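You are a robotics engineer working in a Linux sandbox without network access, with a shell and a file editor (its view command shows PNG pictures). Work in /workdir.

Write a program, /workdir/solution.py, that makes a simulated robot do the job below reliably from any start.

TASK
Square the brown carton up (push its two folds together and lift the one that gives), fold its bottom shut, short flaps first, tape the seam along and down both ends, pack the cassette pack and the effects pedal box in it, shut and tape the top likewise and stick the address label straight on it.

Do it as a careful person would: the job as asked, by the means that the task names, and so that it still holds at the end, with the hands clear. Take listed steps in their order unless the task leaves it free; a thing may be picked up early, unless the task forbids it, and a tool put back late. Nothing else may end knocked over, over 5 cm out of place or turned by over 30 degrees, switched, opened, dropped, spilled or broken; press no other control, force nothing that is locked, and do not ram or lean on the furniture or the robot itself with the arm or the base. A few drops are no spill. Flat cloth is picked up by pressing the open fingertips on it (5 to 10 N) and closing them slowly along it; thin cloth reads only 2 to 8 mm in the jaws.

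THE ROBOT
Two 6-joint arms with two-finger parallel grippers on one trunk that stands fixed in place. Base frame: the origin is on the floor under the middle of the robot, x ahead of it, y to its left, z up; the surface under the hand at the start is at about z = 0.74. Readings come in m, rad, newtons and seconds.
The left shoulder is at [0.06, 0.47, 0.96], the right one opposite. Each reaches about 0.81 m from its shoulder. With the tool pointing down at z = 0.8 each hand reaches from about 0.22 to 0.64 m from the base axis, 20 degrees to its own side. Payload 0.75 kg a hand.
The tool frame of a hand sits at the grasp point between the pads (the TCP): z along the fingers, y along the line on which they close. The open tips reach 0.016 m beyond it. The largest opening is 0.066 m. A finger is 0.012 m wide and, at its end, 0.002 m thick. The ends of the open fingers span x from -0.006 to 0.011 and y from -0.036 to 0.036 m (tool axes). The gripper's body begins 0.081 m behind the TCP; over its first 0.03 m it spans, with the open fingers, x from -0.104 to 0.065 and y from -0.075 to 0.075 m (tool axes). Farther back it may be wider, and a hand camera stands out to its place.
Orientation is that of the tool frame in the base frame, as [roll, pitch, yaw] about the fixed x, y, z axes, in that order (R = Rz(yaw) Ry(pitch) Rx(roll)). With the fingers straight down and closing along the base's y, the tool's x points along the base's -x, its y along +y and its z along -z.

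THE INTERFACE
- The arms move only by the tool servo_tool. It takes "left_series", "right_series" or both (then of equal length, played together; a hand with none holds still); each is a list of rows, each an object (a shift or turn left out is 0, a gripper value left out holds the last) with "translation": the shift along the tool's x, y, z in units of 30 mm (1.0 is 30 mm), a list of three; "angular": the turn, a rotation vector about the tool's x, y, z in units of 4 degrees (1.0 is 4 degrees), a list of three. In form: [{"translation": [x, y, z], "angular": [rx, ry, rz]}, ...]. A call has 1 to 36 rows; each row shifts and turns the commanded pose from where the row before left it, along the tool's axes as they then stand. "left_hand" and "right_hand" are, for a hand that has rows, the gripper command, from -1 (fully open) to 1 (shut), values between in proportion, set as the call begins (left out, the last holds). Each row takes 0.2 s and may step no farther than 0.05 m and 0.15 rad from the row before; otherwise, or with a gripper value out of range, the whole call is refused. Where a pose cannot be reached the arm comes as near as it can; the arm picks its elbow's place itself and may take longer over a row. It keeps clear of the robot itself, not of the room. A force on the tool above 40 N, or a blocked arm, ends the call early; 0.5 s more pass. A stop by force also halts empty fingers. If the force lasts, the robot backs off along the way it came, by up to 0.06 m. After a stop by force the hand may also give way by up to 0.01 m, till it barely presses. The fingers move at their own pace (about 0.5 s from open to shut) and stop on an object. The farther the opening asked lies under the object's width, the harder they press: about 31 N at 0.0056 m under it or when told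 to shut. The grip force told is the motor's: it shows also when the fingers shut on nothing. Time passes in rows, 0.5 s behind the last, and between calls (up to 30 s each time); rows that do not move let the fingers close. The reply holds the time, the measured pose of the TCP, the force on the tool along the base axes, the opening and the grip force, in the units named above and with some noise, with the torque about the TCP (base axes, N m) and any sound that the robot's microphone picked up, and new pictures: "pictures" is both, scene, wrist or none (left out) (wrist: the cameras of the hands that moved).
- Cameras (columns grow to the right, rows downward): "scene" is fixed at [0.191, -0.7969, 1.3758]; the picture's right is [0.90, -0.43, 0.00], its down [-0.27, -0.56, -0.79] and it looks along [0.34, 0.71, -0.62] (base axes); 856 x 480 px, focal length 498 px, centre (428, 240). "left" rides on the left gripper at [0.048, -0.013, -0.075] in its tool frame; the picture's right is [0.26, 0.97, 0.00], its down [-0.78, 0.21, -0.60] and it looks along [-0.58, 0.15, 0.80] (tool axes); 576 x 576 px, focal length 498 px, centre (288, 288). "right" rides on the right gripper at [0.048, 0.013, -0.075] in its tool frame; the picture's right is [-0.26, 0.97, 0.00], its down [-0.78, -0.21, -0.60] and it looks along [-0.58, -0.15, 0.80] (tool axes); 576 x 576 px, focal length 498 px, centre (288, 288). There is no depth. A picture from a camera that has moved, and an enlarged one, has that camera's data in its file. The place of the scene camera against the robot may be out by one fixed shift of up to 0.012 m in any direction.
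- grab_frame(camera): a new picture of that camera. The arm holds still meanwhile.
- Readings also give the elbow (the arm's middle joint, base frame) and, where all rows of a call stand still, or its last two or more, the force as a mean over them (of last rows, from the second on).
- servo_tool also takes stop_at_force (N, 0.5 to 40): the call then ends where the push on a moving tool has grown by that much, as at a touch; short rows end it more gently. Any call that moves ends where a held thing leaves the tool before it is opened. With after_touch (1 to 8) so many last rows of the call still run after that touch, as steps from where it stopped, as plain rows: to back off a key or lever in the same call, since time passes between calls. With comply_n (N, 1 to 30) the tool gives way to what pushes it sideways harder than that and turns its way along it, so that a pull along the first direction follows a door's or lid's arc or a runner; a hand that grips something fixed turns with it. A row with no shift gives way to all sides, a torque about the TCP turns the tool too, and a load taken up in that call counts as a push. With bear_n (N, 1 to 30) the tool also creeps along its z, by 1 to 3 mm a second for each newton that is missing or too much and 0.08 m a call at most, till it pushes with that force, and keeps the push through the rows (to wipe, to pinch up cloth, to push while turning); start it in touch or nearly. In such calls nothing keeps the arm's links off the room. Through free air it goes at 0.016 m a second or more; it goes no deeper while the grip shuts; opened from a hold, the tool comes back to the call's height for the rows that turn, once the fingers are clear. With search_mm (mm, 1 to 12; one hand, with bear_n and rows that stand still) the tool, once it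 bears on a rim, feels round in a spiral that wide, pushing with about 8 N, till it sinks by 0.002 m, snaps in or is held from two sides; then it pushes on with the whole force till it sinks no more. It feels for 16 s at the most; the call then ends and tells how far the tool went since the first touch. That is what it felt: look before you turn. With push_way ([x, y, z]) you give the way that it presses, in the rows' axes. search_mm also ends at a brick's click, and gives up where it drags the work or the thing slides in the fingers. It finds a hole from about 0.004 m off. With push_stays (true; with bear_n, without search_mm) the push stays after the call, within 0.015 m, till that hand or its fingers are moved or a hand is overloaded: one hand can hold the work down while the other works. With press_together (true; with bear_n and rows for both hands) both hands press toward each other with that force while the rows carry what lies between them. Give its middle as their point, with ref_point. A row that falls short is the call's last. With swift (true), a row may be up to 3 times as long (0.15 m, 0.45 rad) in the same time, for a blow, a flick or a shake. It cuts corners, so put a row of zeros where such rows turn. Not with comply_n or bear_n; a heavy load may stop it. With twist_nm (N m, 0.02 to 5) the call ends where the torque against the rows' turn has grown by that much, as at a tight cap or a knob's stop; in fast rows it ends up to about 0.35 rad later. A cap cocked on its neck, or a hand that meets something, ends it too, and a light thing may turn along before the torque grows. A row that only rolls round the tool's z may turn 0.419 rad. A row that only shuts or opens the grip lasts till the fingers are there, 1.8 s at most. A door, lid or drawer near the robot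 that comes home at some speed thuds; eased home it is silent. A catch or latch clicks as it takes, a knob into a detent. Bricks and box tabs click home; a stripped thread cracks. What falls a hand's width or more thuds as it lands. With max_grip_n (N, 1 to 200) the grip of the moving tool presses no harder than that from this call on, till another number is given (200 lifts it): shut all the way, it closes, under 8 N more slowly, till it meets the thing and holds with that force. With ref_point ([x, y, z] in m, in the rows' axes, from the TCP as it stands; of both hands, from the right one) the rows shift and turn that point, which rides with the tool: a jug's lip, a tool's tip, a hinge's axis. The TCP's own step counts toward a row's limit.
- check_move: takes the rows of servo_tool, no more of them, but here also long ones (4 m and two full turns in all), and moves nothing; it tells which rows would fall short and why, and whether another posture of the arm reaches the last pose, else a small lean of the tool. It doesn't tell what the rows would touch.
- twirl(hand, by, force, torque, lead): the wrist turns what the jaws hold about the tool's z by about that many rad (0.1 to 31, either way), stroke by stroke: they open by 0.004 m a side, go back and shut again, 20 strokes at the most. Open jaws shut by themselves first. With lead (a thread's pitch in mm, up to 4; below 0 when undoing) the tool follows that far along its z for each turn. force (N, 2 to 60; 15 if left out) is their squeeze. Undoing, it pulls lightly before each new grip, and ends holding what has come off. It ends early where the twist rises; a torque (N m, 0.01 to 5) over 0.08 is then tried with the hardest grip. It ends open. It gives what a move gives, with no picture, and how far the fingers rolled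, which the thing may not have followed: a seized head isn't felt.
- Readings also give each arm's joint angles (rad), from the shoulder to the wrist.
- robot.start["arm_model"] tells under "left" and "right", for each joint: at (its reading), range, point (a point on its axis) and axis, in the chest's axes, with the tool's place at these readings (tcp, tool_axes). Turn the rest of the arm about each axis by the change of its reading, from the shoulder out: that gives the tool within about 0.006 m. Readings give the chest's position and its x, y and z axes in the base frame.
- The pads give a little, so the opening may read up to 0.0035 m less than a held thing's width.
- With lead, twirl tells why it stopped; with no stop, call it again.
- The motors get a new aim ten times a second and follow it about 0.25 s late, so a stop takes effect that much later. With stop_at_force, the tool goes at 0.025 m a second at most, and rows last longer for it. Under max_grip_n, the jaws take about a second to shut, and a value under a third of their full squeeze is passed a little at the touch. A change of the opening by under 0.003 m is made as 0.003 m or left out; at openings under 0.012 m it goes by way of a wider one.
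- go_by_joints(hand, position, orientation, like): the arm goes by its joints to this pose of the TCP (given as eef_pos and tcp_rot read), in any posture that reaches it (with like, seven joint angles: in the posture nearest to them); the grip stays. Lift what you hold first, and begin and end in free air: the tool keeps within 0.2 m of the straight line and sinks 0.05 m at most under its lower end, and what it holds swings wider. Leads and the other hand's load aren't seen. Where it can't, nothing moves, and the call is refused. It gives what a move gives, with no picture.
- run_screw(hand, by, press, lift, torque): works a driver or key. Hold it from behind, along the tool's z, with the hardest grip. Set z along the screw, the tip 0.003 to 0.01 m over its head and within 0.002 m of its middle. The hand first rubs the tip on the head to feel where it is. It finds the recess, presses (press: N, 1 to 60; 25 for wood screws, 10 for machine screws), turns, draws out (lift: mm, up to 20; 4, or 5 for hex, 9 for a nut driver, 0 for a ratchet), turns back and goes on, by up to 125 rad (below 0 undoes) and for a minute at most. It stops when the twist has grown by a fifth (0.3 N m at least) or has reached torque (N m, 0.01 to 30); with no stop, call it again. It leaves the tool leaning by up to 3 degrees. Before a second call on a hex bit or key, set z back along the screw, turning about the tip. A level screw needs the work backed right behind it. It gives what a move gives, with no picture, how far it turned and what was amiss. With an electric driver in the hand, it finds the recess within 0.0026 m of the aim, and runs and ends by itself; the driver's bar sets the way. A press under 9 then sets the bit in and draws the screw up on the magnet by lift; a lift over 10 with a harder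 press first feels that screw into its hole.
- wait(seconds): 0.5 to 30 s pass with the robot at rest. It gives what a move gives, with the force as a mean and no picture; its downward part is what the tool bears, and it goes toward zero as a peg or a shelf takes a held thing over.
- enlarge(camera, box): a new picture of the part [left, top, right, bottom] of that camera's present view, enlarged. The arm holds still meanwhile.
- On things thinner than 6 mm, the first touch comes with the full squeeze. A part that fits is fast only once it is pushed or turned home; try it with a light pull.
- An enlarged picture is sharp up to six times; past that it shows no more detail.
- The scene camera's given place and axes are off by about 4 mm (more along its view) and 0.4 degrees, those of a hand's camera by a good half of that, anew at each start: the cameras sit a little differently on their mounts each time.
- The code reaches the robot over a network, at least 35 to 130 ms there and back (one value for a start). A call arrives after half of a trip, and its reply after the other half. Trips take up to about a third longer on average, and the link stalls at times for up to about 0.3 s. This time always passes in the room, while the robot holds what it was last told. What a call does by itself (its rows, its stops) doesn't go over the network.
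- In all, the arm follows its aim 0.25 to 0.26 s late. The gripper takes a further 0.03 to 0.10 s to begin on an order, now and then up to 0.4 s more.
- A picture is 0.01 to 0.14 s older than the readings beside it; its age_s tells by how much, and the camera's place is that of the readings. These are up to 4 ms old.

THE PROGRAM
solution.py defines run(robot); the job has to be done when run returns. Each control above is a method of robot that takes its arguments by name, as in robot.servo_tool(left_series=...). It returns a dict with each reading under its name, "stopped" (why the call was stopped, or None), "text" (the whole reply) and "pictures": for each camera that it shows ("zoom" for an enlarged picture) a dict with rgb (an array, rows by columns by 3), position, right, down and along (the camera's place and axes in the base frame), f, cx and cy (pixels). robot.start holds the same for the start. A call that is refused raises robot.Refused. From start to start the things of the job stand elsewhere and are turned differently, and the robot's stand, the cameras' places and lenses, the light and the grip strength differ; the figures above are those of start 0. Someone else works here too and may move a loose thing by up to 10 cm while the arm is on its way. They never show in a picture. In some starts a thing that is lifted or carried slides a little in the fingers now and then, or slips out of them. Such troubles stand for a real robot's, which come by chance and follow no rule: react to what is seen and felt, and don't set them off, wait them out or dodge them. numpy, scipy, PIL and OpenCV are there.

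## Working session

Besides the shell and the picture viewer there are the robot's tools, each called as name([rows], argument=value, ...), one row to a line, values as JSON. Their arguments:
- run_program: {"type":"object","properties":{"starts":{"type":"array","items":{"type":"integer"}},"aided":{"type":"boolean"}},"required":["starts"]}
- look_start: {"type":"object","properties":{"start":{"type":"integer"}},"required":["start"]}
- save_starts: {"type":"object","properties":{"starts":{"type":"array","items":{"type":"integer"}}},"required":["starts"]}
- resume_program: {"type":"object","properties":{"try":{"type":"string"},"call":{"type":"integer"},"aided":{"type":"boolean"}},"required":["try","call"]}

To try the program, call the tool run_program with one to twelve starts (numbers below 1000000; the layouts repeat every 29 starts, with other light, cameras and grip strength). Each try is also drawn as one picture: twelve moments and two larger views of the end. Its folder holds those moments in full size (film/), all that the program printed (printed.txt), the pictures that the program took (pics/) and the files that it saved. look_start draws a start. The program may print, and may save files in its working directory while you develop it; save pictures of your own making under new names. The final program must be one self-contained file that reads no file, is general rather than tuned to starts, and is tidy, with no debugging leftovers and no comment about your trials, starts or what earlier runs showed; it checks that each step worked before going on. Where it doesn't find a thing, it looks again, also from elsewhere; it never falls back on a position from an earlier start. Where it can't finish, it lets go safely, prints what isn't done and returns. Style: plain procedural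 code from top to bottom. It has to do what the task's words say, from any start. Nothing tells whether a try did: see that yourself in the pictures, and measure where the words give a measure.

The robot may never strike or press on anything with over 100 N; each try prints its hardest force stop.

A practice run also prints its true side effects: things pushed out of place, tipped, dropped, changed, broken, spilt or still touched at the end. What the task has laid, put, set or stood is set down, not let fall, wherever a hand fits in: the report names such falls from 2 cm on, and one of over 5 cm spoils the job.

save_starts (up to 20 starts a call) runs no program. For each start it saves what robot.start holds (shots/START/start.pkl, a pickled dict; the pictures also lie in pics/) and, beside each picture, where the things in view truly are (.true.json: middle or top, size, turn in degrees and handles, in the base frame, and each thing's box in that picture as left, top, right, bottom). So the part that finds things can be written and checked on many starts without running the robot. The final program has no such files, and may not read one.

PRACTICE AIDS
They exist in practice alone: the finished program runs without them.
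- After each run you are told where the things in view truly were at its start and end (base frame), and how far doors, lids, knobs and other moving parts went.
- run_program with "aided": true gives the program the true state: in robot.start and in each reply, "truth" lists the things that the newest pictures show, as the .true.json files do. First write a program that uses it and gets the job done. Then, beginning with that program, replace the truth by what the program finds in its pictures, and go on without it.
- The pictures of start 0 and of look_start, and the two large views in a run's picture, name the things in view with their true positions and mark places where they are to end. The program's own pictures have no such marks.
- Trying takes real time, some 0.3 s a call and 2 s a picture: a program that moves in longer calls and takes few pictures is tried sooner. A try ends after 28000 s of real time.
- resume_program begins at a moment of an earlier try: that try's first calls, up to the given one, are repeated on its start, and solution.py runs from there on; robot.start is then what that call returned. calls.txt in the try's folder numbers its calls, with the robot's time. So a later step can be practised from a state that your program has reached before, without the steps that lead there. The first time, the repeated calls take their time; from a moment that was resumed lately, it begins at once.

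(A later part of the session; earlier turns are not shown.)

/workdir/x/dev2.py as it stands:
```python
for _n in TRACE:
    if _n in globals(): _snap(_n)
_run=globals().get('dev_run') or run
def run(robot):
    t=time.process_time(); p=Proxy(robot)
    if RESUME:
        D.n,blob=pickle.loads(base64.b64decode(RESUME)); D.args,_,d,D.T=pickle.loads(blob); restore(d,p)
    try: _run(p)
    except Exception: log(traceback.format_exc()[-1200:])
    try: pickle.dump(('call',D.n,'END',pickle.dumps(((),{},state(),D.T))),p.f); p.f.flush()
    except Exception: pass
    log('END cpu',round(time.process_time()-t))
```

```bash
cd /workdir; ls; wc -l f/*.py x/*.py; cat b.py; cat f/10_base.py
```

```text
__pycache__
b.py
exp
f
mk.sh
pics
runs
shots
solution.py
src
start0
tools
view
x
   114 f/10_base.py
   155 f/20_arm.py
   237 f/25_move.py
   251 f/30_see.py
   182 f/40_cal.py
   332 f/50_find.py
   201 f/55_poses.py
   167 f/58_places.py
   156 f/60_carry.py
   116 f/62_square.py
   131 f/64_fold.py
    90 f/66_tape.py
   110 f/68_pack.py
    42 f/90_run.py
     9 x/c1.py
    14 x/c2.py
    61 x/dev.py
    12 x/dev2.py
    29 x/hooks.py
    36 x/id.py
    13 x/q1.py
  2458 total
#!/usr/bin/env python3
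# b.py [-r RUN NAME[:k]] extra files   |   b.py final
import sys,glob,pickle,base64,py_compile
a=sys.argv[1:]; s=''.join(open(f).read() for f in sorted(glob.glob('/workdir/f/*.py')))
def records(run):
    f=open(glob.glob(f'/workdir/runs/{run}*')[0]+'/rec.pkl','rb')
    try:
        while True: yield pickle.load(f)
    except EOFError: pass
if a!=['final']:
    res=''
    if a and a[0]=='-r':
        name,k=(a[2].split(':')+['0'])[:2]; got=[x for x in records(a[1]) if x[0]=='call' and x[2]==name][int(k)]
        res=base64.b64encode(pickle.dumps((got[1],got[3]))).decode(); print('resume at call',got[1]); a=a[3:]
    s+=open('/workdir/x/dev.py').read()+open('/workdir/x/hooks.py').read()+''.join(open('/workdir/'+f).read() for f in a)+f'RESUME={res!r}\n'+open('/workdir/x/dev2.py').read()
open('/workdir/solution.py','w').write(s.rstrip('\n')+'\n'); py_compile.compile('/workdir/solution.py',doraise=True)
"""Sets up the flat carton, packs it, tapes it and labels it.

The arms and cameras are first calibrated on the leaflet. Things are then found by
fitting their edges to the pictures, and every step is checked before the next one.
Lengths are in metres, forces in newtons, joint angles in radians and all other
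angles in degrees.
"""
from itertools import combinations, product
from types import SimpleNamespace

import cv2
import numpy as np
from scipy.optimize import least_squares
from scipy.spatial.transform import Rotation

S = SimpleNamespace()      # what is known of the robot and of the things on the table


class Trouble(Exception):
    """A step did not work."""


# ---------------------------------------------------------------- geometry

def vec(*values):
    return np.array(values[0] if len(values) == 1 else values, float)


UP = vec(0, 0, 1)
TABLE = 0.74


def norm(v):
    return np.linalg.norm(v, axis=-1)


def unit(v):
    return v / norm(v)[..., None]


def wrap(angle, period=360):
    return (angle + period / 2) % period - period / 2


def sin(angle):
    return np.sin(np.radians(angle))


def cos(angle):
    return np.cos(np.radians(angle))


def heading(yaw):
    return vec(cos(yaw), sin(yaw), 0)


def yaw_of(v):
    return np.degrees(np.arctan2(v[1], v[0]))


def rot(rotvec):
    return Rotation.from_rotvec(rotvec).as_matrix()


def rotvec(R):
    return Rotation.from_matrix(R).as_rotvec()


def turn(axis, angle):
    return rot(axis * np.radians(angle))


def frame(z, x):
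    """The axes with this z, and with x as near to the given one as it can be."""
    z = unit(z)
    x = unit(x - z * (x @ z))
    return np.column_stack([x, np.cross(z, x), z])


def lean(side, angle):
    """The direction of fingers that point down from a hand leaning to that side."""
    return -side * sin(angle) - UP * cos(angle)


def at_height(p, z):
    return vec(p[0], p[1], z)


def between(keys, steps):
    """The rows of numbers after the first one, with steps filled in between."""
    keys = vec(keys)
    return [a + (b - a) * k / steps for a, b in zip(keys, keys[1:]) for k in range(1, steps + 1)]


def block(origin, R, low, high):
    """A box as (middle, axes, half sizes), from its corners in the given frame."""
    low, high = vec(low), vec(high)
    return origin + R @ (low + high) / 2, R, (high - low) / 2


def box_distance(points, box):
    middle, R, half = box
    out = np.abs((points - middle) @ R) - half
    return norm(np.maximum(out, 0)) + np.minimum(out.max(-1), 0)


def balls_in(box, radius):
    """Balls (x, y, z, r) that roughly fill a box."""
    middle, R, half = box
    inner = np.maximum(half - radius * 0.75, 0)
    grid = vec(list(product(*(np.linspace(-e, e, 1 + int(np.ceil(1.6 * e / radius))) for e in inner))))
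    return np.column_stack([middle + grid @ R.T, np.full(len(grid), radius)])
```

```bash
cd /workdir; cat f/20_arm.py f/25_move.py
```

```text
# ---------------------------------------------------------------- the arms

HANDS = LEFT, RIGHT = 'left', 'right'
OTHER = {LEFT: RIGHT, RIGHT: LEFT}
SIDE = {LEFT: -1.0, RIGHT: 1.0}
SHOULDER = {LEFT: vec(0.06, 0.47, 0.96), RIGHT: vec(0.06, -0.47, 0.96)}
UPPER_ARM, CRANK, FOREARM, HAND = 0.30585, 0.1959, 0.3, 0.1997
LOWEST = vec(-2.2, -1.815, 0.30, -3.05, -1.83, -3.05)
HIGHEST = vec(2.2, 1.22, 3.0, 3.05, 2.199, 3.05)
TIP = 0.016                # the fingertips lie this far beyond the TCP
WIDE = 0.066
DOWN = frame(-UP, vec(-1, 0, 0))
TRUNK = [block(np.zeros(3), np.eye(3), (-0.3, -0.6, 0), (0.155, 0.6, 0.795)),
         block(np.zeros(3), np.eye(3), (-0.3, -0.6, 0), (0.07, 0.6, 0.905))]


def about_axis(axis, angle):
    i, j = (axis + 1) % 3, (axis + 2) % 3
    R = np.zeros(np.shape(angle) + (3, 3))
    R[..., axis, axis] = 1
    R[..., i, i] = R[..., j, j] = np.cos(angle)
    R[..., j, i], R[..., i, j] = np.sin(angle), -np.sin(angle)
    return R


def links(h, q):
    """TCP, tool axes, elbow and wrist for one posture or for an array of them."""
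    q = np.moveaxis(q, -1, 0)
    base = about_axis(2, q[0])
    elbow = SHOULDER[h] + (base @ about_axis(1, q[1] + CRANK))[..., 2] * UPPER_ARM
    fore = base @ about_axis(1, q[1] + q[2])
    wrist = elbow + fore[..., 2] * FOREARM
    R = fore @ about_axis(2, q[3]) @ about_axis(1, q[4]) @ about_axis(2, q[5])
    return wrist + R[..., 2] * HAND, R, elbow, wrist


def tool_pose(h, q):
    return links(h, q)[:2]


def postures(h, p, R):
    """The two postures (wrist bent either way) that give a pose, if it is in reach."""
    d = p - R[:, 2] * HAND - SHOULDER[h]
    far = norm(d)
    if not 0.05 < far < UPPER_ARM + FOREARM:
        return []
    q0, slope = np.arctan2(d[1], d[0]), np.arctan2(norm(d[:2]), d[2])
    q1 = slope - np.arccos((UPPER_ARM ** 2 + far ** 2 - FOREARM ** 2) / (2 * UPPER_ARM * far)) - CRANK
    q2 = slope + np.arccos((FOREARM ** 2 + far ** 2 - UPPER_ARM ** 2) / (2 * FOREARM * far)) - q1
    M = (about_axis(2, q0) @ about_axis(1, q1 + q2)).T @ R
    q3, q4, q5 = np.arctan2(M[1, 2], M[0, 2]), np.arccos(np.clip(M[2, 2], -1, 1)), np.arctan2(M[2, 1], -M[2, 0])
    return [vec(q0, q1, q2, q3, q4, q5), wrap(vec(q0, q1, q2, q3 + np.pi, -q4, q5 + np.pi), 2 * np.pi)]


def slack(h, q):
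    """How far the joints stay from their limits."""
    q = q - S.offset[h]
    return np.minimum(q - LOWEST, HIGHEST - q).min()


def follow(h, q, poses):
    """The postures that lead on from q through the poses, or None if the arm cannot follow."""
    out = []
    for pose in poses:
        options = postures(h, *pose[:2])
        if not options:
            return None
        step = min((wrap(option - q, 2 * np.pi) for option in options), key=lambda d: np.abs(d).sum())
        q = q + step
        if slack(h, q) < 0.02:
            return None
        out.append(q)
    return vec(out)


def jacobian(h, q):
    p, R, elbow, wrist = links(h, q)
    base = about_axis(2, q[0])
    fore = base @ about_axis(1, q[1] + q[2])
    axes = vec(UP, base[:, 1], base[:, 1], fore[:, 2], (fore @ about_axis(2, q[3]))[:, 1], R[:, 2])
    through = vec(SHOULDER[h], SHOULDER[h], elbow, wrist, wrist, wrist)
    return np.hstack([np.cross(axes, p - through), axes]).T


def torques(h, q, force, point):
    """Joint torques for a force (base axes) that the tool exerts at a point (tool axes)."""
    return jacobian(h, q).T @ np.r_[force, np.cross(tool_pose(h, q)[1] @ point, force)]


# ---------------------------------------------------------------- keeping clear

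def arm_balls(h, q, width, carried=True):
    """Centres and radii of balls that fill the arm and what it holds, for an array of postures."""
    finger = vec([0.002, 0.002, 0.011, 0.005], [0.006, 0.003, -0.003, 0.006], [-0.003, 0.003, -0.003, 0.006],
                 [0.009, 0.006, -0.02, 0.008], [-0.008, 0.006, -0.02, 0.008], [0.013, 0.009, -0.04, 0.011],
                 [-0.013, 0.009, -0.04, 0.011], [0.015, 0.012, -0.062, 0.014], [-0.015, 0.012, -0.062, 0.014])
    finger = finger + vec(0, width / 2, 0, 0)
    body = [[x, y, -0.095, 0.02] for x in (-0.009, 0.009) for y in (-0.06, -0.03, 0, 0.03, 0.06)]
    body += [[0.052, 0.013 * SIDE[h], -0.083, 0.02], [-0.08, 0, -0.112, 0.032], [-0.045, 0, -0.13, 0.018],
             [0, 0, -0.135, 0.038], [0, 0, -0.17, 0.038], [0, 0, -0.2, 0.038]]
    local = np.vstack([finger, finger * vec(1, -1, 1, 1), body, S.carried[h] if carried else np.zeros((0, 4))])
    p, R, elbow, wrist = links(h, q)
    t = np.linspace(0.15, 1, 7)[:, None]
    centres = np.concatenate([p[:, None] + local[:, :3] @ np.swapaxes(R, 1, 2),
                              wrist[:, None] + t * (elbow - wrist)[:, None],
                              elbow[:, None] + t[:4] * (SHOULDER[h] - elbow)[:, None]], 1)
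    return centres, np.r_[local[:, 3], [0.038] * 7, [0.045] * 4]


def clearance(h, q, skip=(), width=None, carried=True):
    """For each posture, the least distance from the arm to everything that is not skipped."""
    centres, radii = arm_balls(h, np.atleast_2d(q), S.width[h] if width is None else width, carried)
    gaps = [box_distance(centres, box) for name, boxes in S.things.items() if name not in skip for box in boxes]
    gaps += [box_distance(centres, box) + 0.01 for box in TRUNK]
    if 'table' not in skip:
        gaps.append(centres[..., 2] - TABLE)
    if 'arm' not in skip:
        others, other_radii = arm_balls(OTHER[h], S.q[OTHER[h]][None], S.width[OTHER[h]])
        square = (centres ** 2).sum(-1)[..., None] + (others[0] ** 2).sum(-1) - 2 * centres @ others[0].T
        gaps.append((np.sqrt(np.maximum(square, 0)) - other_radii).min(-1))
    return (np.min(gaps, 0) - radii).min(1)


def route(h, goal):
    """Postures by which the arm gets to the goal without touching anything, or None."""
    start = S.q[h]
    ends = [(q, min(S.gap, clearance(h, q)[0] - 0.003)) for q in (start, goal)]

    def free(a, b):
        line = np.linspace(a, b, 2 + int(np.abs(b - a).max() / 0.04))
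        need = np.min([np.minimum(S.gap, gap + 0.06 * np.abs(line - q).max(1)) for q, gap in ends], 0)
        return (clearance(h, line) >= need).all()

    def raised(q):
        p, R = tool_pose(h, q)
        higher = [follow(h, q, [(p + UP * z - R[:, 2] * back, R)]) for z in (0.05, 0.12, 0.2) for back in (0, 0.05)]
        higher = [x[0] for x in higher if x is not None] + [q - vec(0, a, 0, 0, 0, 0) for a in (0.2, 0.4, 0.7)]
        return [q] + [x for x in higher if slack(h, x) > 0.05 and free(q, x)]

    if free(start, goal):
        return [goal]
    outs, ins = raised(start), raised(goal)
    ways = [[a, b] for a in outs for b in ins]
    for _ in range(400):
        a, b = outs[S.rng.integers(len(outs))], ins[S.rng.integers(len(ins))]
        via = a + (b - a) * S.rng.uniform(0, 1, 6) + S.rng.normal(0, 0.3, 6) - vec(0, 0.2, 0, 0, 0, 0)
        if slack(h, via) > 0.05:
            ways.append([a, via, b])
    weight = vec(3, 3, 2, 1, 1, 0.5)
    for way in sorted(ways, key=lambda w: norm(np.diff([start, *w, goal], axis=0) * weight).sum() + len(w)):
        if all(free(a, b) for a, b in zip(way, way[1:])):
            return [q for q in way if q is not start and q is not goal] + [goal]
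    return None


# ---------------------------------------------------------------- moving
# A pose is (position, axes) or (position, axes, force that the hand is to exert).

PLAY = vec(2.4, 8.2, 6.8, 2.7, 3.8, 3.5) / 1000      # how far friction keeps each joint behind its aim
SAG = vec(0, 3.6, 1.9, 12.5, 4.8, 20) / 1000         # give per N m of the arm's own weight
STIFFNESS = vec(260, 285, 300, 48, 90, 12)
NO_FORCE = np.zeros(3)


def joint_signs(h):
    return vec(SIDE[h], 1, 1, SIDE[h], 1, SIDE[h])


def read_pose(h):
    return vec(S.reply[h + '_eef_pos']), Rotation.from_euler('xyz', S.reply[h + '_tcp_rot']).as_matrix()


def take_readings(reply):
    """Notes where the arms are. The coarse joint readings are refined with the pose reading."""
    S.reply = reply
    for h in HANDS:
        q = vec(reply[h + '_joint angles'])[[0, 1, 3, 4, 5, 6]] * joint_signs(h)
        (p, R), (p0, R0), J = read_pose(h), tool_pose(h, q), jacobian(h, q)
        miss = np.r_[p - p0, rotvec(R @ R0.T)]
        S.q[h] = q + J.T @ np.linalg.solve(J @ J.T + np.diag([0.003] * 3 + [0.1] * 3), miss) + S.offset[h]
        S.width[h] = reply[h + '_width']


def where(h):
    return tool_pose(h, S.q[h])


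def aim(h):
    return tool_pose(h, S.goal[h])


def aim_here(h):
    """Starts afresh from where the arm has got to."""
    S.goal[h], S.sent[h], S.force[h] = S.q[h], read_pose(h), NO_FORCE
    S.way[h], S.trim[h], S.bend[h] = np.zeros(6), np.zeros(6), np.zeros(6)


def command(h, q, force):
    """The posture to ask for, so that the soft joints rest at q while the hand exerts the force."""
    elbow, wrist = links(h, q)[2:]
    outward = heading(np.degrees(q[0]))
    upper, fore = (elbow - SHOULDER[h]) @ outward, (wrist - elbow) @ outward
    own = torques(h, q, UP * 7.85, vec(-0.008, 0, -0.11)) - vec(0, 10.8 * upper + 3.4 * fore, 3.4 * fore, 0, 0, 0)
    push = torques(h, q, force, S.contact[h])
    load = torques(h, q, UP * S.load[h][0], S.load[h][1])
    bend = push / STIFFNESS
    S.way[h] = np.clip(S.way[h] + (q - S.goal[h] + 0.15 * (bend - S.bend[h])) / 0.0015, -1, 1)
    S.goal[h], S.bend[h], S.force[h] = q, bend, force
    play = PLAY + vec(0, 0.00155 * abs(own + push + load)[1], 0, 0, 0, 0)
    return q - S.offset[h] + S.trim[h] + SAG * own + bend + load / STIFFNESS + play * S.way[h]


def line(a, b, step, spin, count=1):
    """The poses after a, up to b, at most a step and a spin (degrees) apart."""
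    (p, R, F), (p2, R2, F2) = (*a, NO_FORCE)[:3], (*b, NO_FORCE)[:3]
    w = rotvec(R.T @ R2)
    count = int(np.ceil(max(count, norm(p2 - p) / step, np.degrees(norm(w)) / spin, norm(F2 - F) / 2.5)))
    return [(p + (p2 - p) * t, R @ rot(w * t), F + (F2 - F) * t) for t in np.arange(1, count + 1) / count]


def through(poses, step=0.02, spin=6):
    return [pose for a, b in zip(poses, poses[1:]) for pose in line(a, b, step, spin)]


def path(h, *poses, step=0.02, spin=6):
    """The rows from the hand's present aim through the poses."""
    return through([(*aim(h), S.force[h]), *poses], step, spin)


def check_stop(hands, may_slip):
    stopped = S.reply['stopped']
    if stopped or 'out of reach' in S.reply['text']:
        for h in hands:
            aim_here(h)
        if not (may_slip and stopped and 'left the tool' in stopped):
            raise Trouble(f'a move of the {" and the ".join(hands)} hand was cut short')
    return bool(stopped)


def play(paths, grips=None, may_slip=False):
    """Plays lists of poses, one list a hand, together. grips gives openings to go to."""
    count = max(len(poses) for poses in paths.values())
    paths = {h: poses + poses[-1:] * (count - len(poses)) for h, poses in paths.items()}
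    plans = {h: follow(h, S.goal[h], poses) for h, poses in paths.items()}
    if any(plan is None for plan in plans.values()):
        raise Trouble('a pose is out of reach')
    rows = {h: [] for h in paths}
    for k in range(count):
        sent = {h: tool_pose(h, command(h, plans[h][k], (*paths[h][k], NO_FORCE)[2])) for h in paths}
        parts = max(len(line(S.sent[h], sent[h], 0.048, 8.3)) for h in paths)
        for h in paths:
            for p2, R2, _ in line(S.sent[h], sent[h], 0.048, 8.3, parts):
                p, R = S.sent[h]
                rows[h].append({'translation': (R.T @ (p2 - p) / 0.03).tolist(),
                                'angular': (np.degrees(rotvec(R.T @ R2)) / 4).tolist()})
                S.sent[h] = p2, R2
    hands = {h + '_hand': float(np.clip(1 - 2 * width / WIDE, -1, 1)) for h, width in (grips or {}).items()}
    for k in range(0, len(rows[h]), 36):
        take_readings(S.robot.servo_tool(**{h + '_series': rows[h][k:k + 36] for h in paths}, **hands))
        if check_stop(list(paths), may_slip):
            return


def move(h, *poses, step=0.02, spin=6, grip=None, may_slip=False):
    play({h: path(h, *poses, step=step, spin=spin)}, None if grip is None else {h: grip}, may_slip)


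def shift(h, by, step=0.02, grip=None):
    p, R = aim(h)
    move(h, (p + by, R), step=step, grip=grip)


def grip(h, width):
    play({h: [(*aim(h), S.force[h])] * 2}, {h: width})


def press(h, force):
    move(h, (*aim(h), force))


def lag(h):
    """How far the point with which the hand works stays behind its aim."""
    (p, R), (p2, R2) = aim(h), where(h)
    return p - p2 + (R - R2) @ S.contact[h]


def feel(h, pose, force, most=0.015):
    """Presses on the surface that should be at the pose, and tells how far off it really is."""
    way, off = unit(force), np.zeros(3)
    while norm(off) < most:
        move(h, (pose[0] + off, pose[1], force), step=0.005)
        miss = lag(h) @ way
        off = off - way * miss
        if miss > -0.002:
            break
    if norm(off) > most:
        raise Trouble(f'the {h} hand did not meet what it felt for')
    move(h, (pose[0] + off, pose[1], force))
    return off


def poised(point, R, x=0.0, y=0.0):
    """The pose that puts the fingertips (or a point beside them) at a place."""
    return point - R @ vec(x, y, TIP), R


def moved(pose, by):
    return (pose[0] + by, *pose[1:])


def turned(pose, point, axis, angle):
    Q = turn(axis, angle)
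    return (point + Q @ (pose[0] - point), Q @ pose[1], *pose[2:])


def settle(h, tolerance=0.0015):
    """In free air: corrects what friction has left of the last move."""
    play({h: [aim(h)] * 2})
    for _ in range(3):
        if norm(lag(h)) < tolerance:
            return
        miss = S.goal[h] - S.q[h]
        S.trim[h] = S.trim[h] + np.where(miss * S.way[h] > 0, np.clip(miss, -0.015, 0.015), 0)
        S.way[h] = np.where(np.abs(miss) > 0.002, np.sign(miss), S.way[h])
        play({h: [aim(h)] * 4})


def pause(seconds):
    take_readings(S.robot.wait(seconds=seconds))


def hop(h, q, splits=4):
    """One move by the joints. A move that the robot refuses is made in two halves."""
    asked = command(h, q, NO_FORCE)
    p, R = S.sent[h] = tool_pose(h, asked)
    try:
        take_readings(S.robot.go_by_joints(hand=h, position=p.tolist(),
                                           orientation=Rotation.from_matrix(R).as_euler('xyz').tolist(),
                                           like=np.insert(asked * joint_signs(h), 2, 0).tolist()))
    except S.robot.Refused:
        aim_here(h)
        if not splits:
            raise Trouble(f'the {h} arm would not take a posture')
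        hop(h, (S.q[h] + q) / 2, splits - 1)
        hop(h, q, splits - 1)
    check_stop([h], False)


def travel(h, goal):
    """Takes the arm to a posture through free air."""
    way = route(h, goal)
    if way is None:
        raise Trouble(f'there is no free way for the {h} arm')
    for end in way:
        start = S.q[h]
        aim_here(h)
        for q in np.linspace(start, end, 2 + int(np.max(np.abs(end - start) / vec(0.7, 0.5, 0.6, 1.6, 1, 3))))[1:]:
            hop(h, q)


def plans(h, poses):
    """The arrays of postures, one for each way of bending the wrist, that lead through the poses."""
    rows = [poses[0]] + through(poses, 0.03, 8)
    found = [follow(h, q, rows) for q in postures(h, *poses[0][:2])]
    return [q for q in found if q is not None and np.abs(np.diff(q, axis=0)).max(initial=0) < 0.6]


def ease(h, plan):
    """How far a plan stays from the joint limits and from the stretched wrist."""
    return min(slack(h, plan), np.abs(plan[:, 4]).min() + 0.15, 0.35)


def approach(h, *poses, grip_to=None):
    """Travels to the first pose, in a posture from which the hand can go on through the others."""
    options = plans(h, poses)
    if not options:
        raise Trouble(f'a place is out of reach of the {h} hand')
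    if grip_to is not None:
        grip(h, grip_to)
    travel(h, max(options, key=lambda q: ease(h, q) - 0.02 * np.abs(q[0] - S.q[h]).sum())[0])


def take_up(h, balls=(), weight=0.0, middle=NO_FORCE):
    """Notes what the hand carries (in tool axes), or that it carries nothing."""
    S.carried[h], S.load[h], S.contact[h] = vec(balls).reshape(-1, 4), (weight, middle), vec(0, 0, TIP)


def in_tool(h, balls):
    p, R = where(h)
    return np.column_stack([(balls[:, :3] - p) @ R, balls[:, 3]])
```

```bash
cd /workdir; cat f/30_see.py f/40_cal.py
```

```text
# ---------------------------------------------------------------- seeing

SCENE = 'scene'


def mount(h):
    """Where a hand's camera sits, in tool axes."""
    s = SIDE[h]
    return vec(0.048, 0.013 * s, -0.075), frame(vec(-0.579, -0.153 * s, 0.801), vec(-0.255 * s, 0.967, 0))


def view_of(picture, camera):
    """A picture with its camera's pose as the robot reports it."""
    R = frame(vec(picture['along']), vec(picture['right']))
    return SimpleNamespace(rgb=picture['rgb'], camera=camera, p=vec(picture['position']), R=R, f=picture['f'],
                           middle=vec(picture['cx'], picture['cy']) - 0.5,
                           q={h: S.q[h] - S.offset[h] for h in HANDS}, width=dict(S.width))


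def true_pose(view, offset, errors):
    """The camera's real pose, given the joint offsets and the errors of the cameras' mounts."""
    error = errors[view.camera]
    p, R = view.p + view.R @ error[:3], view.R @ rot(error[3:])
    if view.camera == SCENE:
        return p, R
    q = view.q[view.camera]
    (a, b), (Ra, Rb) = tool_pose(view.camera, vec(q, q + offset[view.camera]))
    return b + Rb @ Ra.T @ (p - a), Rb @ Ra.T @ R


def corrected(view):
    p, R = true_pose(view, S.offset, S.camera_error)
    return SimpleNamespace(**{**vars(view), 'p': p, 'R': R})


def raw_view(camera):
    return view_of(S.robot.grab_frame(camera=camera)['pictures'][camera], camera)


def picture(camera):
    return corrected(raw_view(camera))


def raw_close_up(point, radius):
    """An enlarged scene picture that shows a ball of this radius."""
    scene = corrected(S.scene)
    size = vec(scene.rgb.shape[1::-1])
    half = np.minimum(size / size[1] * radius * scene.f / ((point - scene.p) @ scene.R[:, 2]), size / 2)
    middle = np.clip(project(scene, point), half, size - half)
    box = [int(round(x)) for x in np.r_[middle - half, middle + half]]
    return view_of(S.robot.enlarge(camera=SCENE, box=box)['pictures']['zoom'], SCENE)


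def close_up(point, radius):
    return corrected(raw_close_up(point, radius))


def project(view, points):
    d = (points - view.p) @ view.R
    return view.middle + view.f * d[..., :2] / np.maximum(d[..., 2:], 0.01)


def inside(view, pixels, margin=2):
    return ((pixels > margin) & (pixels < vec(view.rgb.shape[1::-1]) - margin - 1)).all(-1)


def sample(image, pixels):
    """The image's values at an array of pixel positions."""
    flat = pixels.reshape(-1, 2).astype(np.float32)
    padded = np.resize(flat, (len(flat) // 1000 + 1, 1000, 2))
    values = cv2.remap(image, padded, None, cv2.INTER_LINEAR, borderMode=cv2.BORDER_REPLICATE)
    return values.reshape(-1, *image.shape[2:])[:len(flat)].reshape(pixels.shape[:-1] + image.shape[2:])


def behind_balls(eye, points, centres, radii):
    """Which points are hidden from the eye by the balls."""
    rays, centres = unit(points - eye), centres - eye
    along = rays @ centres.T
    return (((centres ** 2).sum(-1) - along ** 2 < radii ** 2) & (along > 0)
            & (along < norm(points - eye)[:, None])).any(1)


def behind_arms(view, points):
    hidden = np.zeros(len(points), bool)
    for h in HANDS:
        centres, radii = arm_balls(h, (view.q[h] + S.offset[h])[None], view.width[h], carried=False)
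        apart = norm(centres[0] - view.p) > radii + 0.012
        hidden |= behind_balls(view.p, points, centres[0][apart], radii[apart] * 1.1 + 0.002)
    return hidden


def looking(h, eye, target, roll):
    """The tool pose that puts the hand's camera at the eye, turned toward the target."""
    along = unit(target - eye)
    p, R = mount(h)
    R = frame(along, turn(along, roll) @ np.cross(along, vec(0.6, 0.1, 0.8))) @ R.T
    return eye - R @ p, R


def tints(rgb):
    """Redness, yellowness and brightness, all as logarithms."""
    r, g, b = np.moveaxis(np.log(cv2.GaussianBlur(rgb.astype(np.float32), (0, 0), 0.8) + 5), -1, 0)
    return np.dstack([r - g, g - b, g])


def table_tint(views):
    points = grid(np.arange(0.35, 0.65, 0.01), np.arange(-0.65, 0.25, 0.01), [TABLE])
    pixels = [project(view, points) for view in views]
    values = np.vstack([sample(tints(view.rgb), at)[inside(view, at)] for view, at in zip(views, pixels)])
    return np.median(values[values[:, 1] > np.percentile(values[:, 1], 85) - 0.15], 0)


def ramp(x, zero, one):
    return np.clip((x - zero) / (one - zero), 0, 1)


def placed(points, poses):
    """The points of a thing that stands at (x, y, yaw), for one pose or an array of them."""
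    poses = vec(poses)
    R = about_axis(2, np.radians(poses[..., 2]))
    return points @ np.swapaxes(R, -1, -2) + (poses * vec(1, 1, 0))[..., None, :]


def grid(*axes):
    return vec(list(product(*axes)))


def match(view, marks, poses):
    """For each pose (x, y, yaw), how well a thing's marks (map, points, weight) agree with a picture."""
    pixels = [project(view, placed(points, poses)) for _, points, _ in marks]
    return sum(weight * (sample(values, at) * inside(view, at)).mean(-1)
               for (values, _, weight), at in zip(marks, pixels))


def scan(view, marks, low, high, allowed=lambda poses: True):
    """The pose in a range that matches best, and its score."""
    count = int(np.clip(np.prod((vec(high) - low) / vec(0.016, 0.016, 12)), 3000, 90000))
    poses, spread = S.rng.uniform(low, high, (count, 3)), vec(0.012, 0.012, 8)
    for _ in range(6):
        scores = np.concatenate([match(view, marks, poses[k:k + 5000]) for k in range(0, len(poses), 5000)])
        scores = scores * allowed(poses)
        best = poses[np.argsort(-scores)[:100]]
        poses = np.vstack([best, np.clip(np.repeat(best, 25, 0) + S.rng.normal(0, spread, (2500, 3)), low, high)])
        spread = spread * 0.6
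    return best[0], scores.max()


# ---------------------------------------------------------------- fitting shapes to edges
# A shape is a function from a list of numbers to (faces, lines): the parallelograms that
# can hide something, and the lines along which the picture should show an edge.

def face(corner, a, b):
    return vec(corner, corner + a, corner + a + b, corner + b)


def faces_of(box):
    middle, R, half = box
    e = 2 * (R * half).T
    low = middle - e.sum(0) / 2
    return vec([face(low + k * e[i], e[i - 1], e[i - 2]) for i in range(3) for k in (0, 1)])


def outline(loops):
    return np.stack([loops, np.roll(loops, -1, -2)], -2).reshape(-1, 2, 3)


def behind_faces(eye, points, faces):
    a, b = faces[:, 1] - faces[:, 0], faces[:, 3] - faces[:, 0]
    local = np.linalg.inv(np.stack([a, b, unit(np.cross(a, b))], -1))
    start = np.einsum('fij,fj->fi', local, eye - faces[:, 0])
    end = np.einsum('fij,nfj->nfi', local, points[:, None] - faces[:, 0])
    crosses = (start[:, 2] * end[..., 2] < 0) & (np.abs(end[..., 2]) > 0.001)
    share = start[:, 2] / np.where(crosses, start[:, 2] - end[..., 2], 1)
    hit = start[:, :2] + share[..., None] * (end - start)[..., :2]
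    return (crosses & (np.abs(hit - 0.5) < 0.495).all(-1)).any(1)


def visible(view, points, faces, name):
    others = [faces_of(box) for other, boxes in S.things.items() if other not in (name, 'unseen') for box in boxes]
    return (inside(view, project(view, points), 4) & ((points - view.p) @ view.R[:, 2] > 0.03)
            & ~behind_arms(view, points) & ~behind_faces(view.p, points, np.vstack([faces, *others])))


def cut_up(shape, x):
    """A function that gives the ends of the shape's lines, cut into short pieces."""
    lines = shape(x)[1]
    single = np.unique(np.round(lines.mean(1) * 2000 + 0.123), axis=0, return_index=True)[1]
    counts = np.maximum(np.round(norm(lines[single, 1] - lines[single, 0]) / 0.014), 1).astype(int)
    index = np.repeat(single, counts)
    shares = np.vstack([(np.arange(n)[:, None] + vec(0, 1)) / n for n in counts])[..., None]
    return lambda y: (lambda ends: ends[:, :1] + shares * (ends[:, 1:] - ends[:, :1]))(shape(y)[1][index])


def edge_profiles(view, ends, reach):
    """How much of an edge the picture shows at each pixel across each piece, from 0 to 1."""
    if not hasattr(view, 'levels'):
        view.levels = np.log(cv2.GaussianBlur(view.rgb.astype('f4'), (0, 0), 0.7) + 10)
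    a, b = np.moveaxis(project(view, ends), 1, 0)
    normals = unit((b - a)[:, ::-1] * vec(1, -1) + 1e-9)
    along = a[:, None] + np.linspace(0.05, 0.95, 8)[:, None] * (b - a)[:, None]
    across = np.arange(-reach - 1, reach + 2)[:, None] * normals[:, None]
    levels = sample(view.levels, along[:, None] + across[:, :, None]).mean(2)
    steps = levels[:, 2:] - levels[:, :-2]
    steps = norm(steps) + 2 * norm(steps - steps.mean(-1, keepdims=True))
    return steps / (steps + 0.12), normals, np.minimum(norm(b - a) / 8, 1)


def fit(views, shape, guess, spread, name, rounds=(1, 0.5, 0.2, 0.08)):
    """The numbers near the guess with which the shape's lines lie best on the pictures' edges.

    Also gives the score of the fit, in all and for each visible piece of line.
    """
    guess, spread = vec(guess), vec(spread)
    x, pieces = guess, cut_up(shape, guess)
    for scale in rounds:
        ends = pieces(x)
        moved = vec([pieces(x + step).mean(1) for step in np.diag(spread * 0.01)])
        tables, slopes, length = [], [], 0
        for view in views:
            seen = visible(view, ends.mean(1), shape(x)[0], name)
            if seen.any():
                profiles, normals, weights = edge_profiles(view, ends[seen], 60)
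                shifts = project(view, moved[:, seen]) - project(view, ends[seen].mean(1))
                slopes.append((shifts * normals).sum(-1) * 100)
                profiles = profiles - cv2.blur(profiles, (25, 1))
                slop = max(0.0008, 0.004 * scale) * view.f / norm(ends.mean((0, 1)) - view.p)
                tables.append(weights[:, None] * cv2.GaussianBlur(
                    cv2.dilate(profiles, np.ones((1, 1 + 2 * int(slop)))), (0, 0), max(0.7, slop / 2), sigmaY=0.01))
                length += weights.sum()
        if length < 8:
            return guess, 0, 0
        table, slope = np.vstack(tables), np.hstack(slopes)
        table[:, [0, -1]] = 0
        steps = S.rng.normal(0, scale, (1500, len(x))) * S.rng.uniform(0, 1.3, (1500, 1))
        for k in range(6):
            columns = np.clip(np.round(steps @ slope) + 60, 0, 120).astype(int)
            scores = table[np.arange(len(table)), columns].sum(1)
            order = np.argsort(0.25 * (((x - guess) / spread + steps) ** 2).sum(1) - scores)[:20]
            best, score = steps[order], scores[order[0]]
            change = S.rng.normal(0, scale * 0.5 * 0.65 ** k, (500, len(x))) * (S.rng.random((500, len(x))) < 0.6)
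            steps = np.vstack([best, np.repeat(best, 25, 0) + change])
        x = x + best[0] * spread
    return x, score, score / length


def best_fit(views, shape, guesses, spread, name):
    rough = [fit(views, shape, guess, spread, name, (1, 0.3)) for guess in guesses] if len(guesses) > 1 else []
    starts = [x for x, _, _ in sorted(rough, key=lambda found: -found[1])[:3]] or guesses
    return max((fit(views, shape, x, spread, name) for x in starts), key=lambda found: found[1])


# ---------------------------------------------------------------- calibration on the leaflet

LEAFLET_WIDTH, LEAFLET_HEIGHT, LEAFLET_SLOPE = 0.42, 0.3, 60


def leaflet_axes(pose):
    """The middle of the leaflet's foot and its axes: across, up the sheet and out of it."""
    back = heading(pose[2])
    across, up = np.cross(back, UP), back * cos(LEAFLET_SLOPE) + UP * sin(LEAFLET_SLOPE)
    return at_height(pose, TABLE), np.column_stack([across, up, np.cross(across, up)])


def find_leaflet(view):
    t = tints(view.rgb) - table_tint([view])
    white = (ramp(t[..., 1], -0.12, -0.22) * ramp(t[..., 2], -0.3, 0.1) - ramp(t[..., 1], -0.15, -0.05)).astype('f4')
    R, edge = leaflet_axes(vec(0, 0, 0))[1], LEAFLET_WIDTH / 2
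    across, up = np.linspace(-edge + 0.02, edge - 0.02, 12), [0.02, 0.05, 0.08]
    marks = []
    for gap, sign in product((0.005, 0.02), (1, -1)):
        part = np.vstack([grid(across, [sign * gap], [0]), grid([sign * gap - edge, edge - sign * gap], up, [0])])
        marks.append((white, part @ R.T + UP * TABLE, sign / 4))
    pose, score = scan(view, marks, (0.5, -0.5, -35), (1.0, 0.2, 35))
    if score < 0.35:
        raise Trouble('the leaflet was not found')
    return pose


def note_leaflet(pose):
    foot, R = leaflet_axes(pose)
    edge, level = LEAFLET_WIDTH / 2, turn(UP, pose[2])
    S.things['leaflet'] = [block(foot, R, (-edge, 0, -0.03), (edge, LEAFLET_HEIGHT + 0.01, 0.003)),
                           block(foot, level, (0.13, -edge, 0), (0.2, edge, 0.26))]


def leaflet_views(h, pose, count):
    """Pictures of the leaflet from postures that differ in every joint."""
    foot, R = leaflet_axes(pose)
    options = []
    for _ in range(1500):
        eye = S.rng.uniform((0.25, -0.45, 0.9), (0.58, 0.35, 1.2))
        target = foot + R @ S.rng.uniform((-0.08, 0.07, 0), (0.08, 0.18, 0))
        if 0.2 < norm(target - eye) < 0.55 and unit(eye - target) @ R[:, 2] > 0.55:
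            options += [q for q in postures(h, *looking(h, eye, target, S.rng.uniform(0, 360)))
                        if slack(h, q) > 0.15 and abs(q[4]) > 0.15]
    options = vec(options)
    options = options[clearance(h, options) > S.gap]
    scaled = options / options.std(0) * vec(1.5, 1.5, 1.5, 1, 1, 0.7)
    chosen = [0]
    while len(chosen) < count:
        chosen.append(norm(scaled[:, None] - scaled[chosen]).min(1).argmax())
    views, left = [], list(options[chosen])
    while left:
        q = left.pop(np.argmin([norm(q - S.q[h]) for q in left]))
        if route(h, q) is not None:
            travel(h, q)
            pause(0.6)
            views.append(raw_view(h))
    return views


def leaflet_features(view, pose):
    """Features of the leaflet as seen square on: places on the sheet, rays and descriptors."""
    foot, R = leaflet_axes(pose)
    across, up = np.meshgrid(np.arange(-0.25, 0.25, 0.0007), np.arange(-0.04, 0.34, 0.0007))
    sheet = foot + across[..., None] * R[:, 0] + up[..., None] * R[:, 1]
    pixels = project(view, sheet)
    grey = sample(cv2.cvtColor(view.rgb, cv2.COLOR_RGB2GRAY), pixels)
    grey = cv2.createCLAHE(2.0, (4, 4)).apply(grey)
    keys, descriptors = cv2.SIFT_create(1200).detectAndCompute(grey, inside(view, pixels, 8).astype(np.uint8))
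    spots = vec([key.pt for key in keys]).reshape(-1, 2)
    rays = (sample(pixels.astype('f4'), spots) - view.middle) / view.f if keys else spots
    return spots * 0.0007, np.column_stack([rays, np.ones(len(rays))]), descriptors


def matching_rays(a, b):
    if min(len(a[0]), len(b[0])) < 20:
        return None
    pairs = [(m.queryIdx, m.trainIdx) for m, n in cv2.BFMatcher().knnMatch(a[2], b[2], 2)
             if m.distance < 0.75 * n.distance and norm(a[0][m.queryIdx] - b[0][m.trainIdx]) < 0.15]
    if len(pairs) < 15:
        return None
    i, j = np.transpose(pairs)
    good = cv2.findHomography(a[0][i], b[0][j], cv2.RANSAC, 0.0012)[1][:, 0] > 0
    if good.sum() < max(14, 0.35 * len(pairs)):
        return None
    keep = S.rng.permutation(np.flatnonzero(good))[:40]
    return a[1][i[keep]], b[1][j[keep]]


def solve_calibration(views, pose):
    """Finds the joint offsets and camera errors with which all pictures of the leaflet agree."""
    features = [leaflet_features(view, pose) for view in views]
    links_found = [(i, j, matching_rays(features[i], features[j])) for i, j in combinations(range(len(views)), 2)]
    links_found = [link for link in links_found if link[2] is not None]
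    for camera, need in ((LEFT, 8), (RIGHT, 8), (SCENE, 1)):
        if len({k for link in links_found for k in link[:2] if views[k].camera == camera}) < need:
            raise Trouble(f'the {camera} camera saw too little of the leaflet')
    first, second = (np.concatenate([[link[k]] * len(link[2][0]) for link in links_found]) for k in (0, 1))
    rays_first, rays_second = (np.vstack([link[2][k] for link in links_found]) for k in (0, 1))
    foot, axes = leaflet_axes(pose)
    usual = np.r_[[0.04] * 12, ([0.003] * 3 + [0.004] * 3) * 2, [0.01] * 3, [0.007] * 3, 0.1, 0.1, 0.03]

    def unpack(x):
        x = x * usual
        return {LEFT: x[:6], RIGHT: x[6:12]}, {LEFT: x[12:18], RIGHT: x[18:24], SCENE: x[24:30]}, x[30:]

    def misses(x):
        offset, errors, (a, b, out) = unpack(x)
        p, R = (vec(part) for part in zip(*(true_pose(view, offset, errors) for view in views)))
        normal = axes @ vec(a, b, 1)
        rays = np.einsum('nij,nj->ni', R[first], rays_first)
        points = p[first] + rays * (((foot - p[first]) @ normal + out) / (rays @ normal))[:, None]
        d = np.einsum('nij,ni->nj', R[second], points - p[second])
        return (d[:, :2] / d[:, 2:] - rays_second[:, :2]).ravel() * 500

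    x = np.zeros(len(usual))
    for scale in (30, 5, 1.5):
        weights = 0.15 / np.sqrt(1 + (misses(x) / scale) ** 2)
        x = least_squares(lambda y: np.r_[misses(y) * weights, y], x, max_nfev=8).x
    if np.median(np.abs(misses(x))) > 1.5:
        raise Trouble('the pictures of the leaflet do not agree')
    return unpack(x)[:2]


def calibrate():
    S.scene = raw_view(SCENE)
    pose = find_leaflet(S.scene)
    note_leaflet(pose)
    foot, R = leaflet_axes(pose)
    views = [S.scene, raw_close_up(foot + R[:, 1] * 0.1, 0.17)]
    for attempt in range(2):
        for h in HANDS:
            views += leaflet_views(h, pose, 12)
            park(h)
        try:
            S.offset, S.camera_error = solve_calibration(views, pose)
            break
        except Trouble:
            if attempt:
                raise
    S.table_tint = {camera: table_tint([view for view in views if view.camera == camera]) for camera in S.camera_error}
    take_readings(S.reply)
    for h in HANDS:
        aim_here(h)
        park(h)
    note_leaflet(find_leaflet(corrected(S.scene)))


def park(h):
    """Takes the arm aside, where it hides the least of the table from the scene camera."""
    if h not in S.rest:
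        table = grid(np.arange(0.28, 0.8, 0.04), np.arange(-0.64, 0.34, 0.04), [TABLE + 0.04])
        options = [vec(-SIDE[h] * out, back, 1.75, 0, 1.35 - back, 0) for out in (-0.2, 0, 0.3, 0.6, 0.9)
                   for back in (-0.3, -0.1, 0.1)]

        def hides(q):
            centres, radii = arm_balls(h, q[None], WIDE)
            return behind_balls(S.scene.p, table, centres[0], radii + 0.015).sum() + 4 * abs(q[0]) + abs(q[1] + 0.1)
        S.rest[h] = min(options, key=hides)
    if norm(S.q[h] - S.rest[h]) > 0.05:
        travel(h, S.rest[h])


def wake(robot):
    vars(S).clear()
    S.robot, S.rng = robot, np.random.default_rng(0)
    for name in 'q width goal sent force way trim bend carried load contact rest pose held'.split():
        setattr(S, name, {})
    S.offset = {h: np.zeros(6) for h in HANDS}
    S.camera_error = {camera: np.zeros(6) for camera in (SCENE, LEFT, RIGHT)}
    S.things = {'unseen': [block(np.zeros(3), np.eye(3), (0.2, -0.9, 0), (1.1, 0.45, 0.82))],
                'wall': [block(np.zeros(3), np.eye(3), (0.95, -2, 0), (2, 2, 2))]}
    S.gap, S.over_fold = 0.04, 120
    take_readings(robot.start)
    S.scene = view_of(robot.start['pictures'][SCENE], SCENE)
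    for h in HANDS:
        take_up(h)
        aim_here(h)
    for h in HANDS:
        park(h)
```

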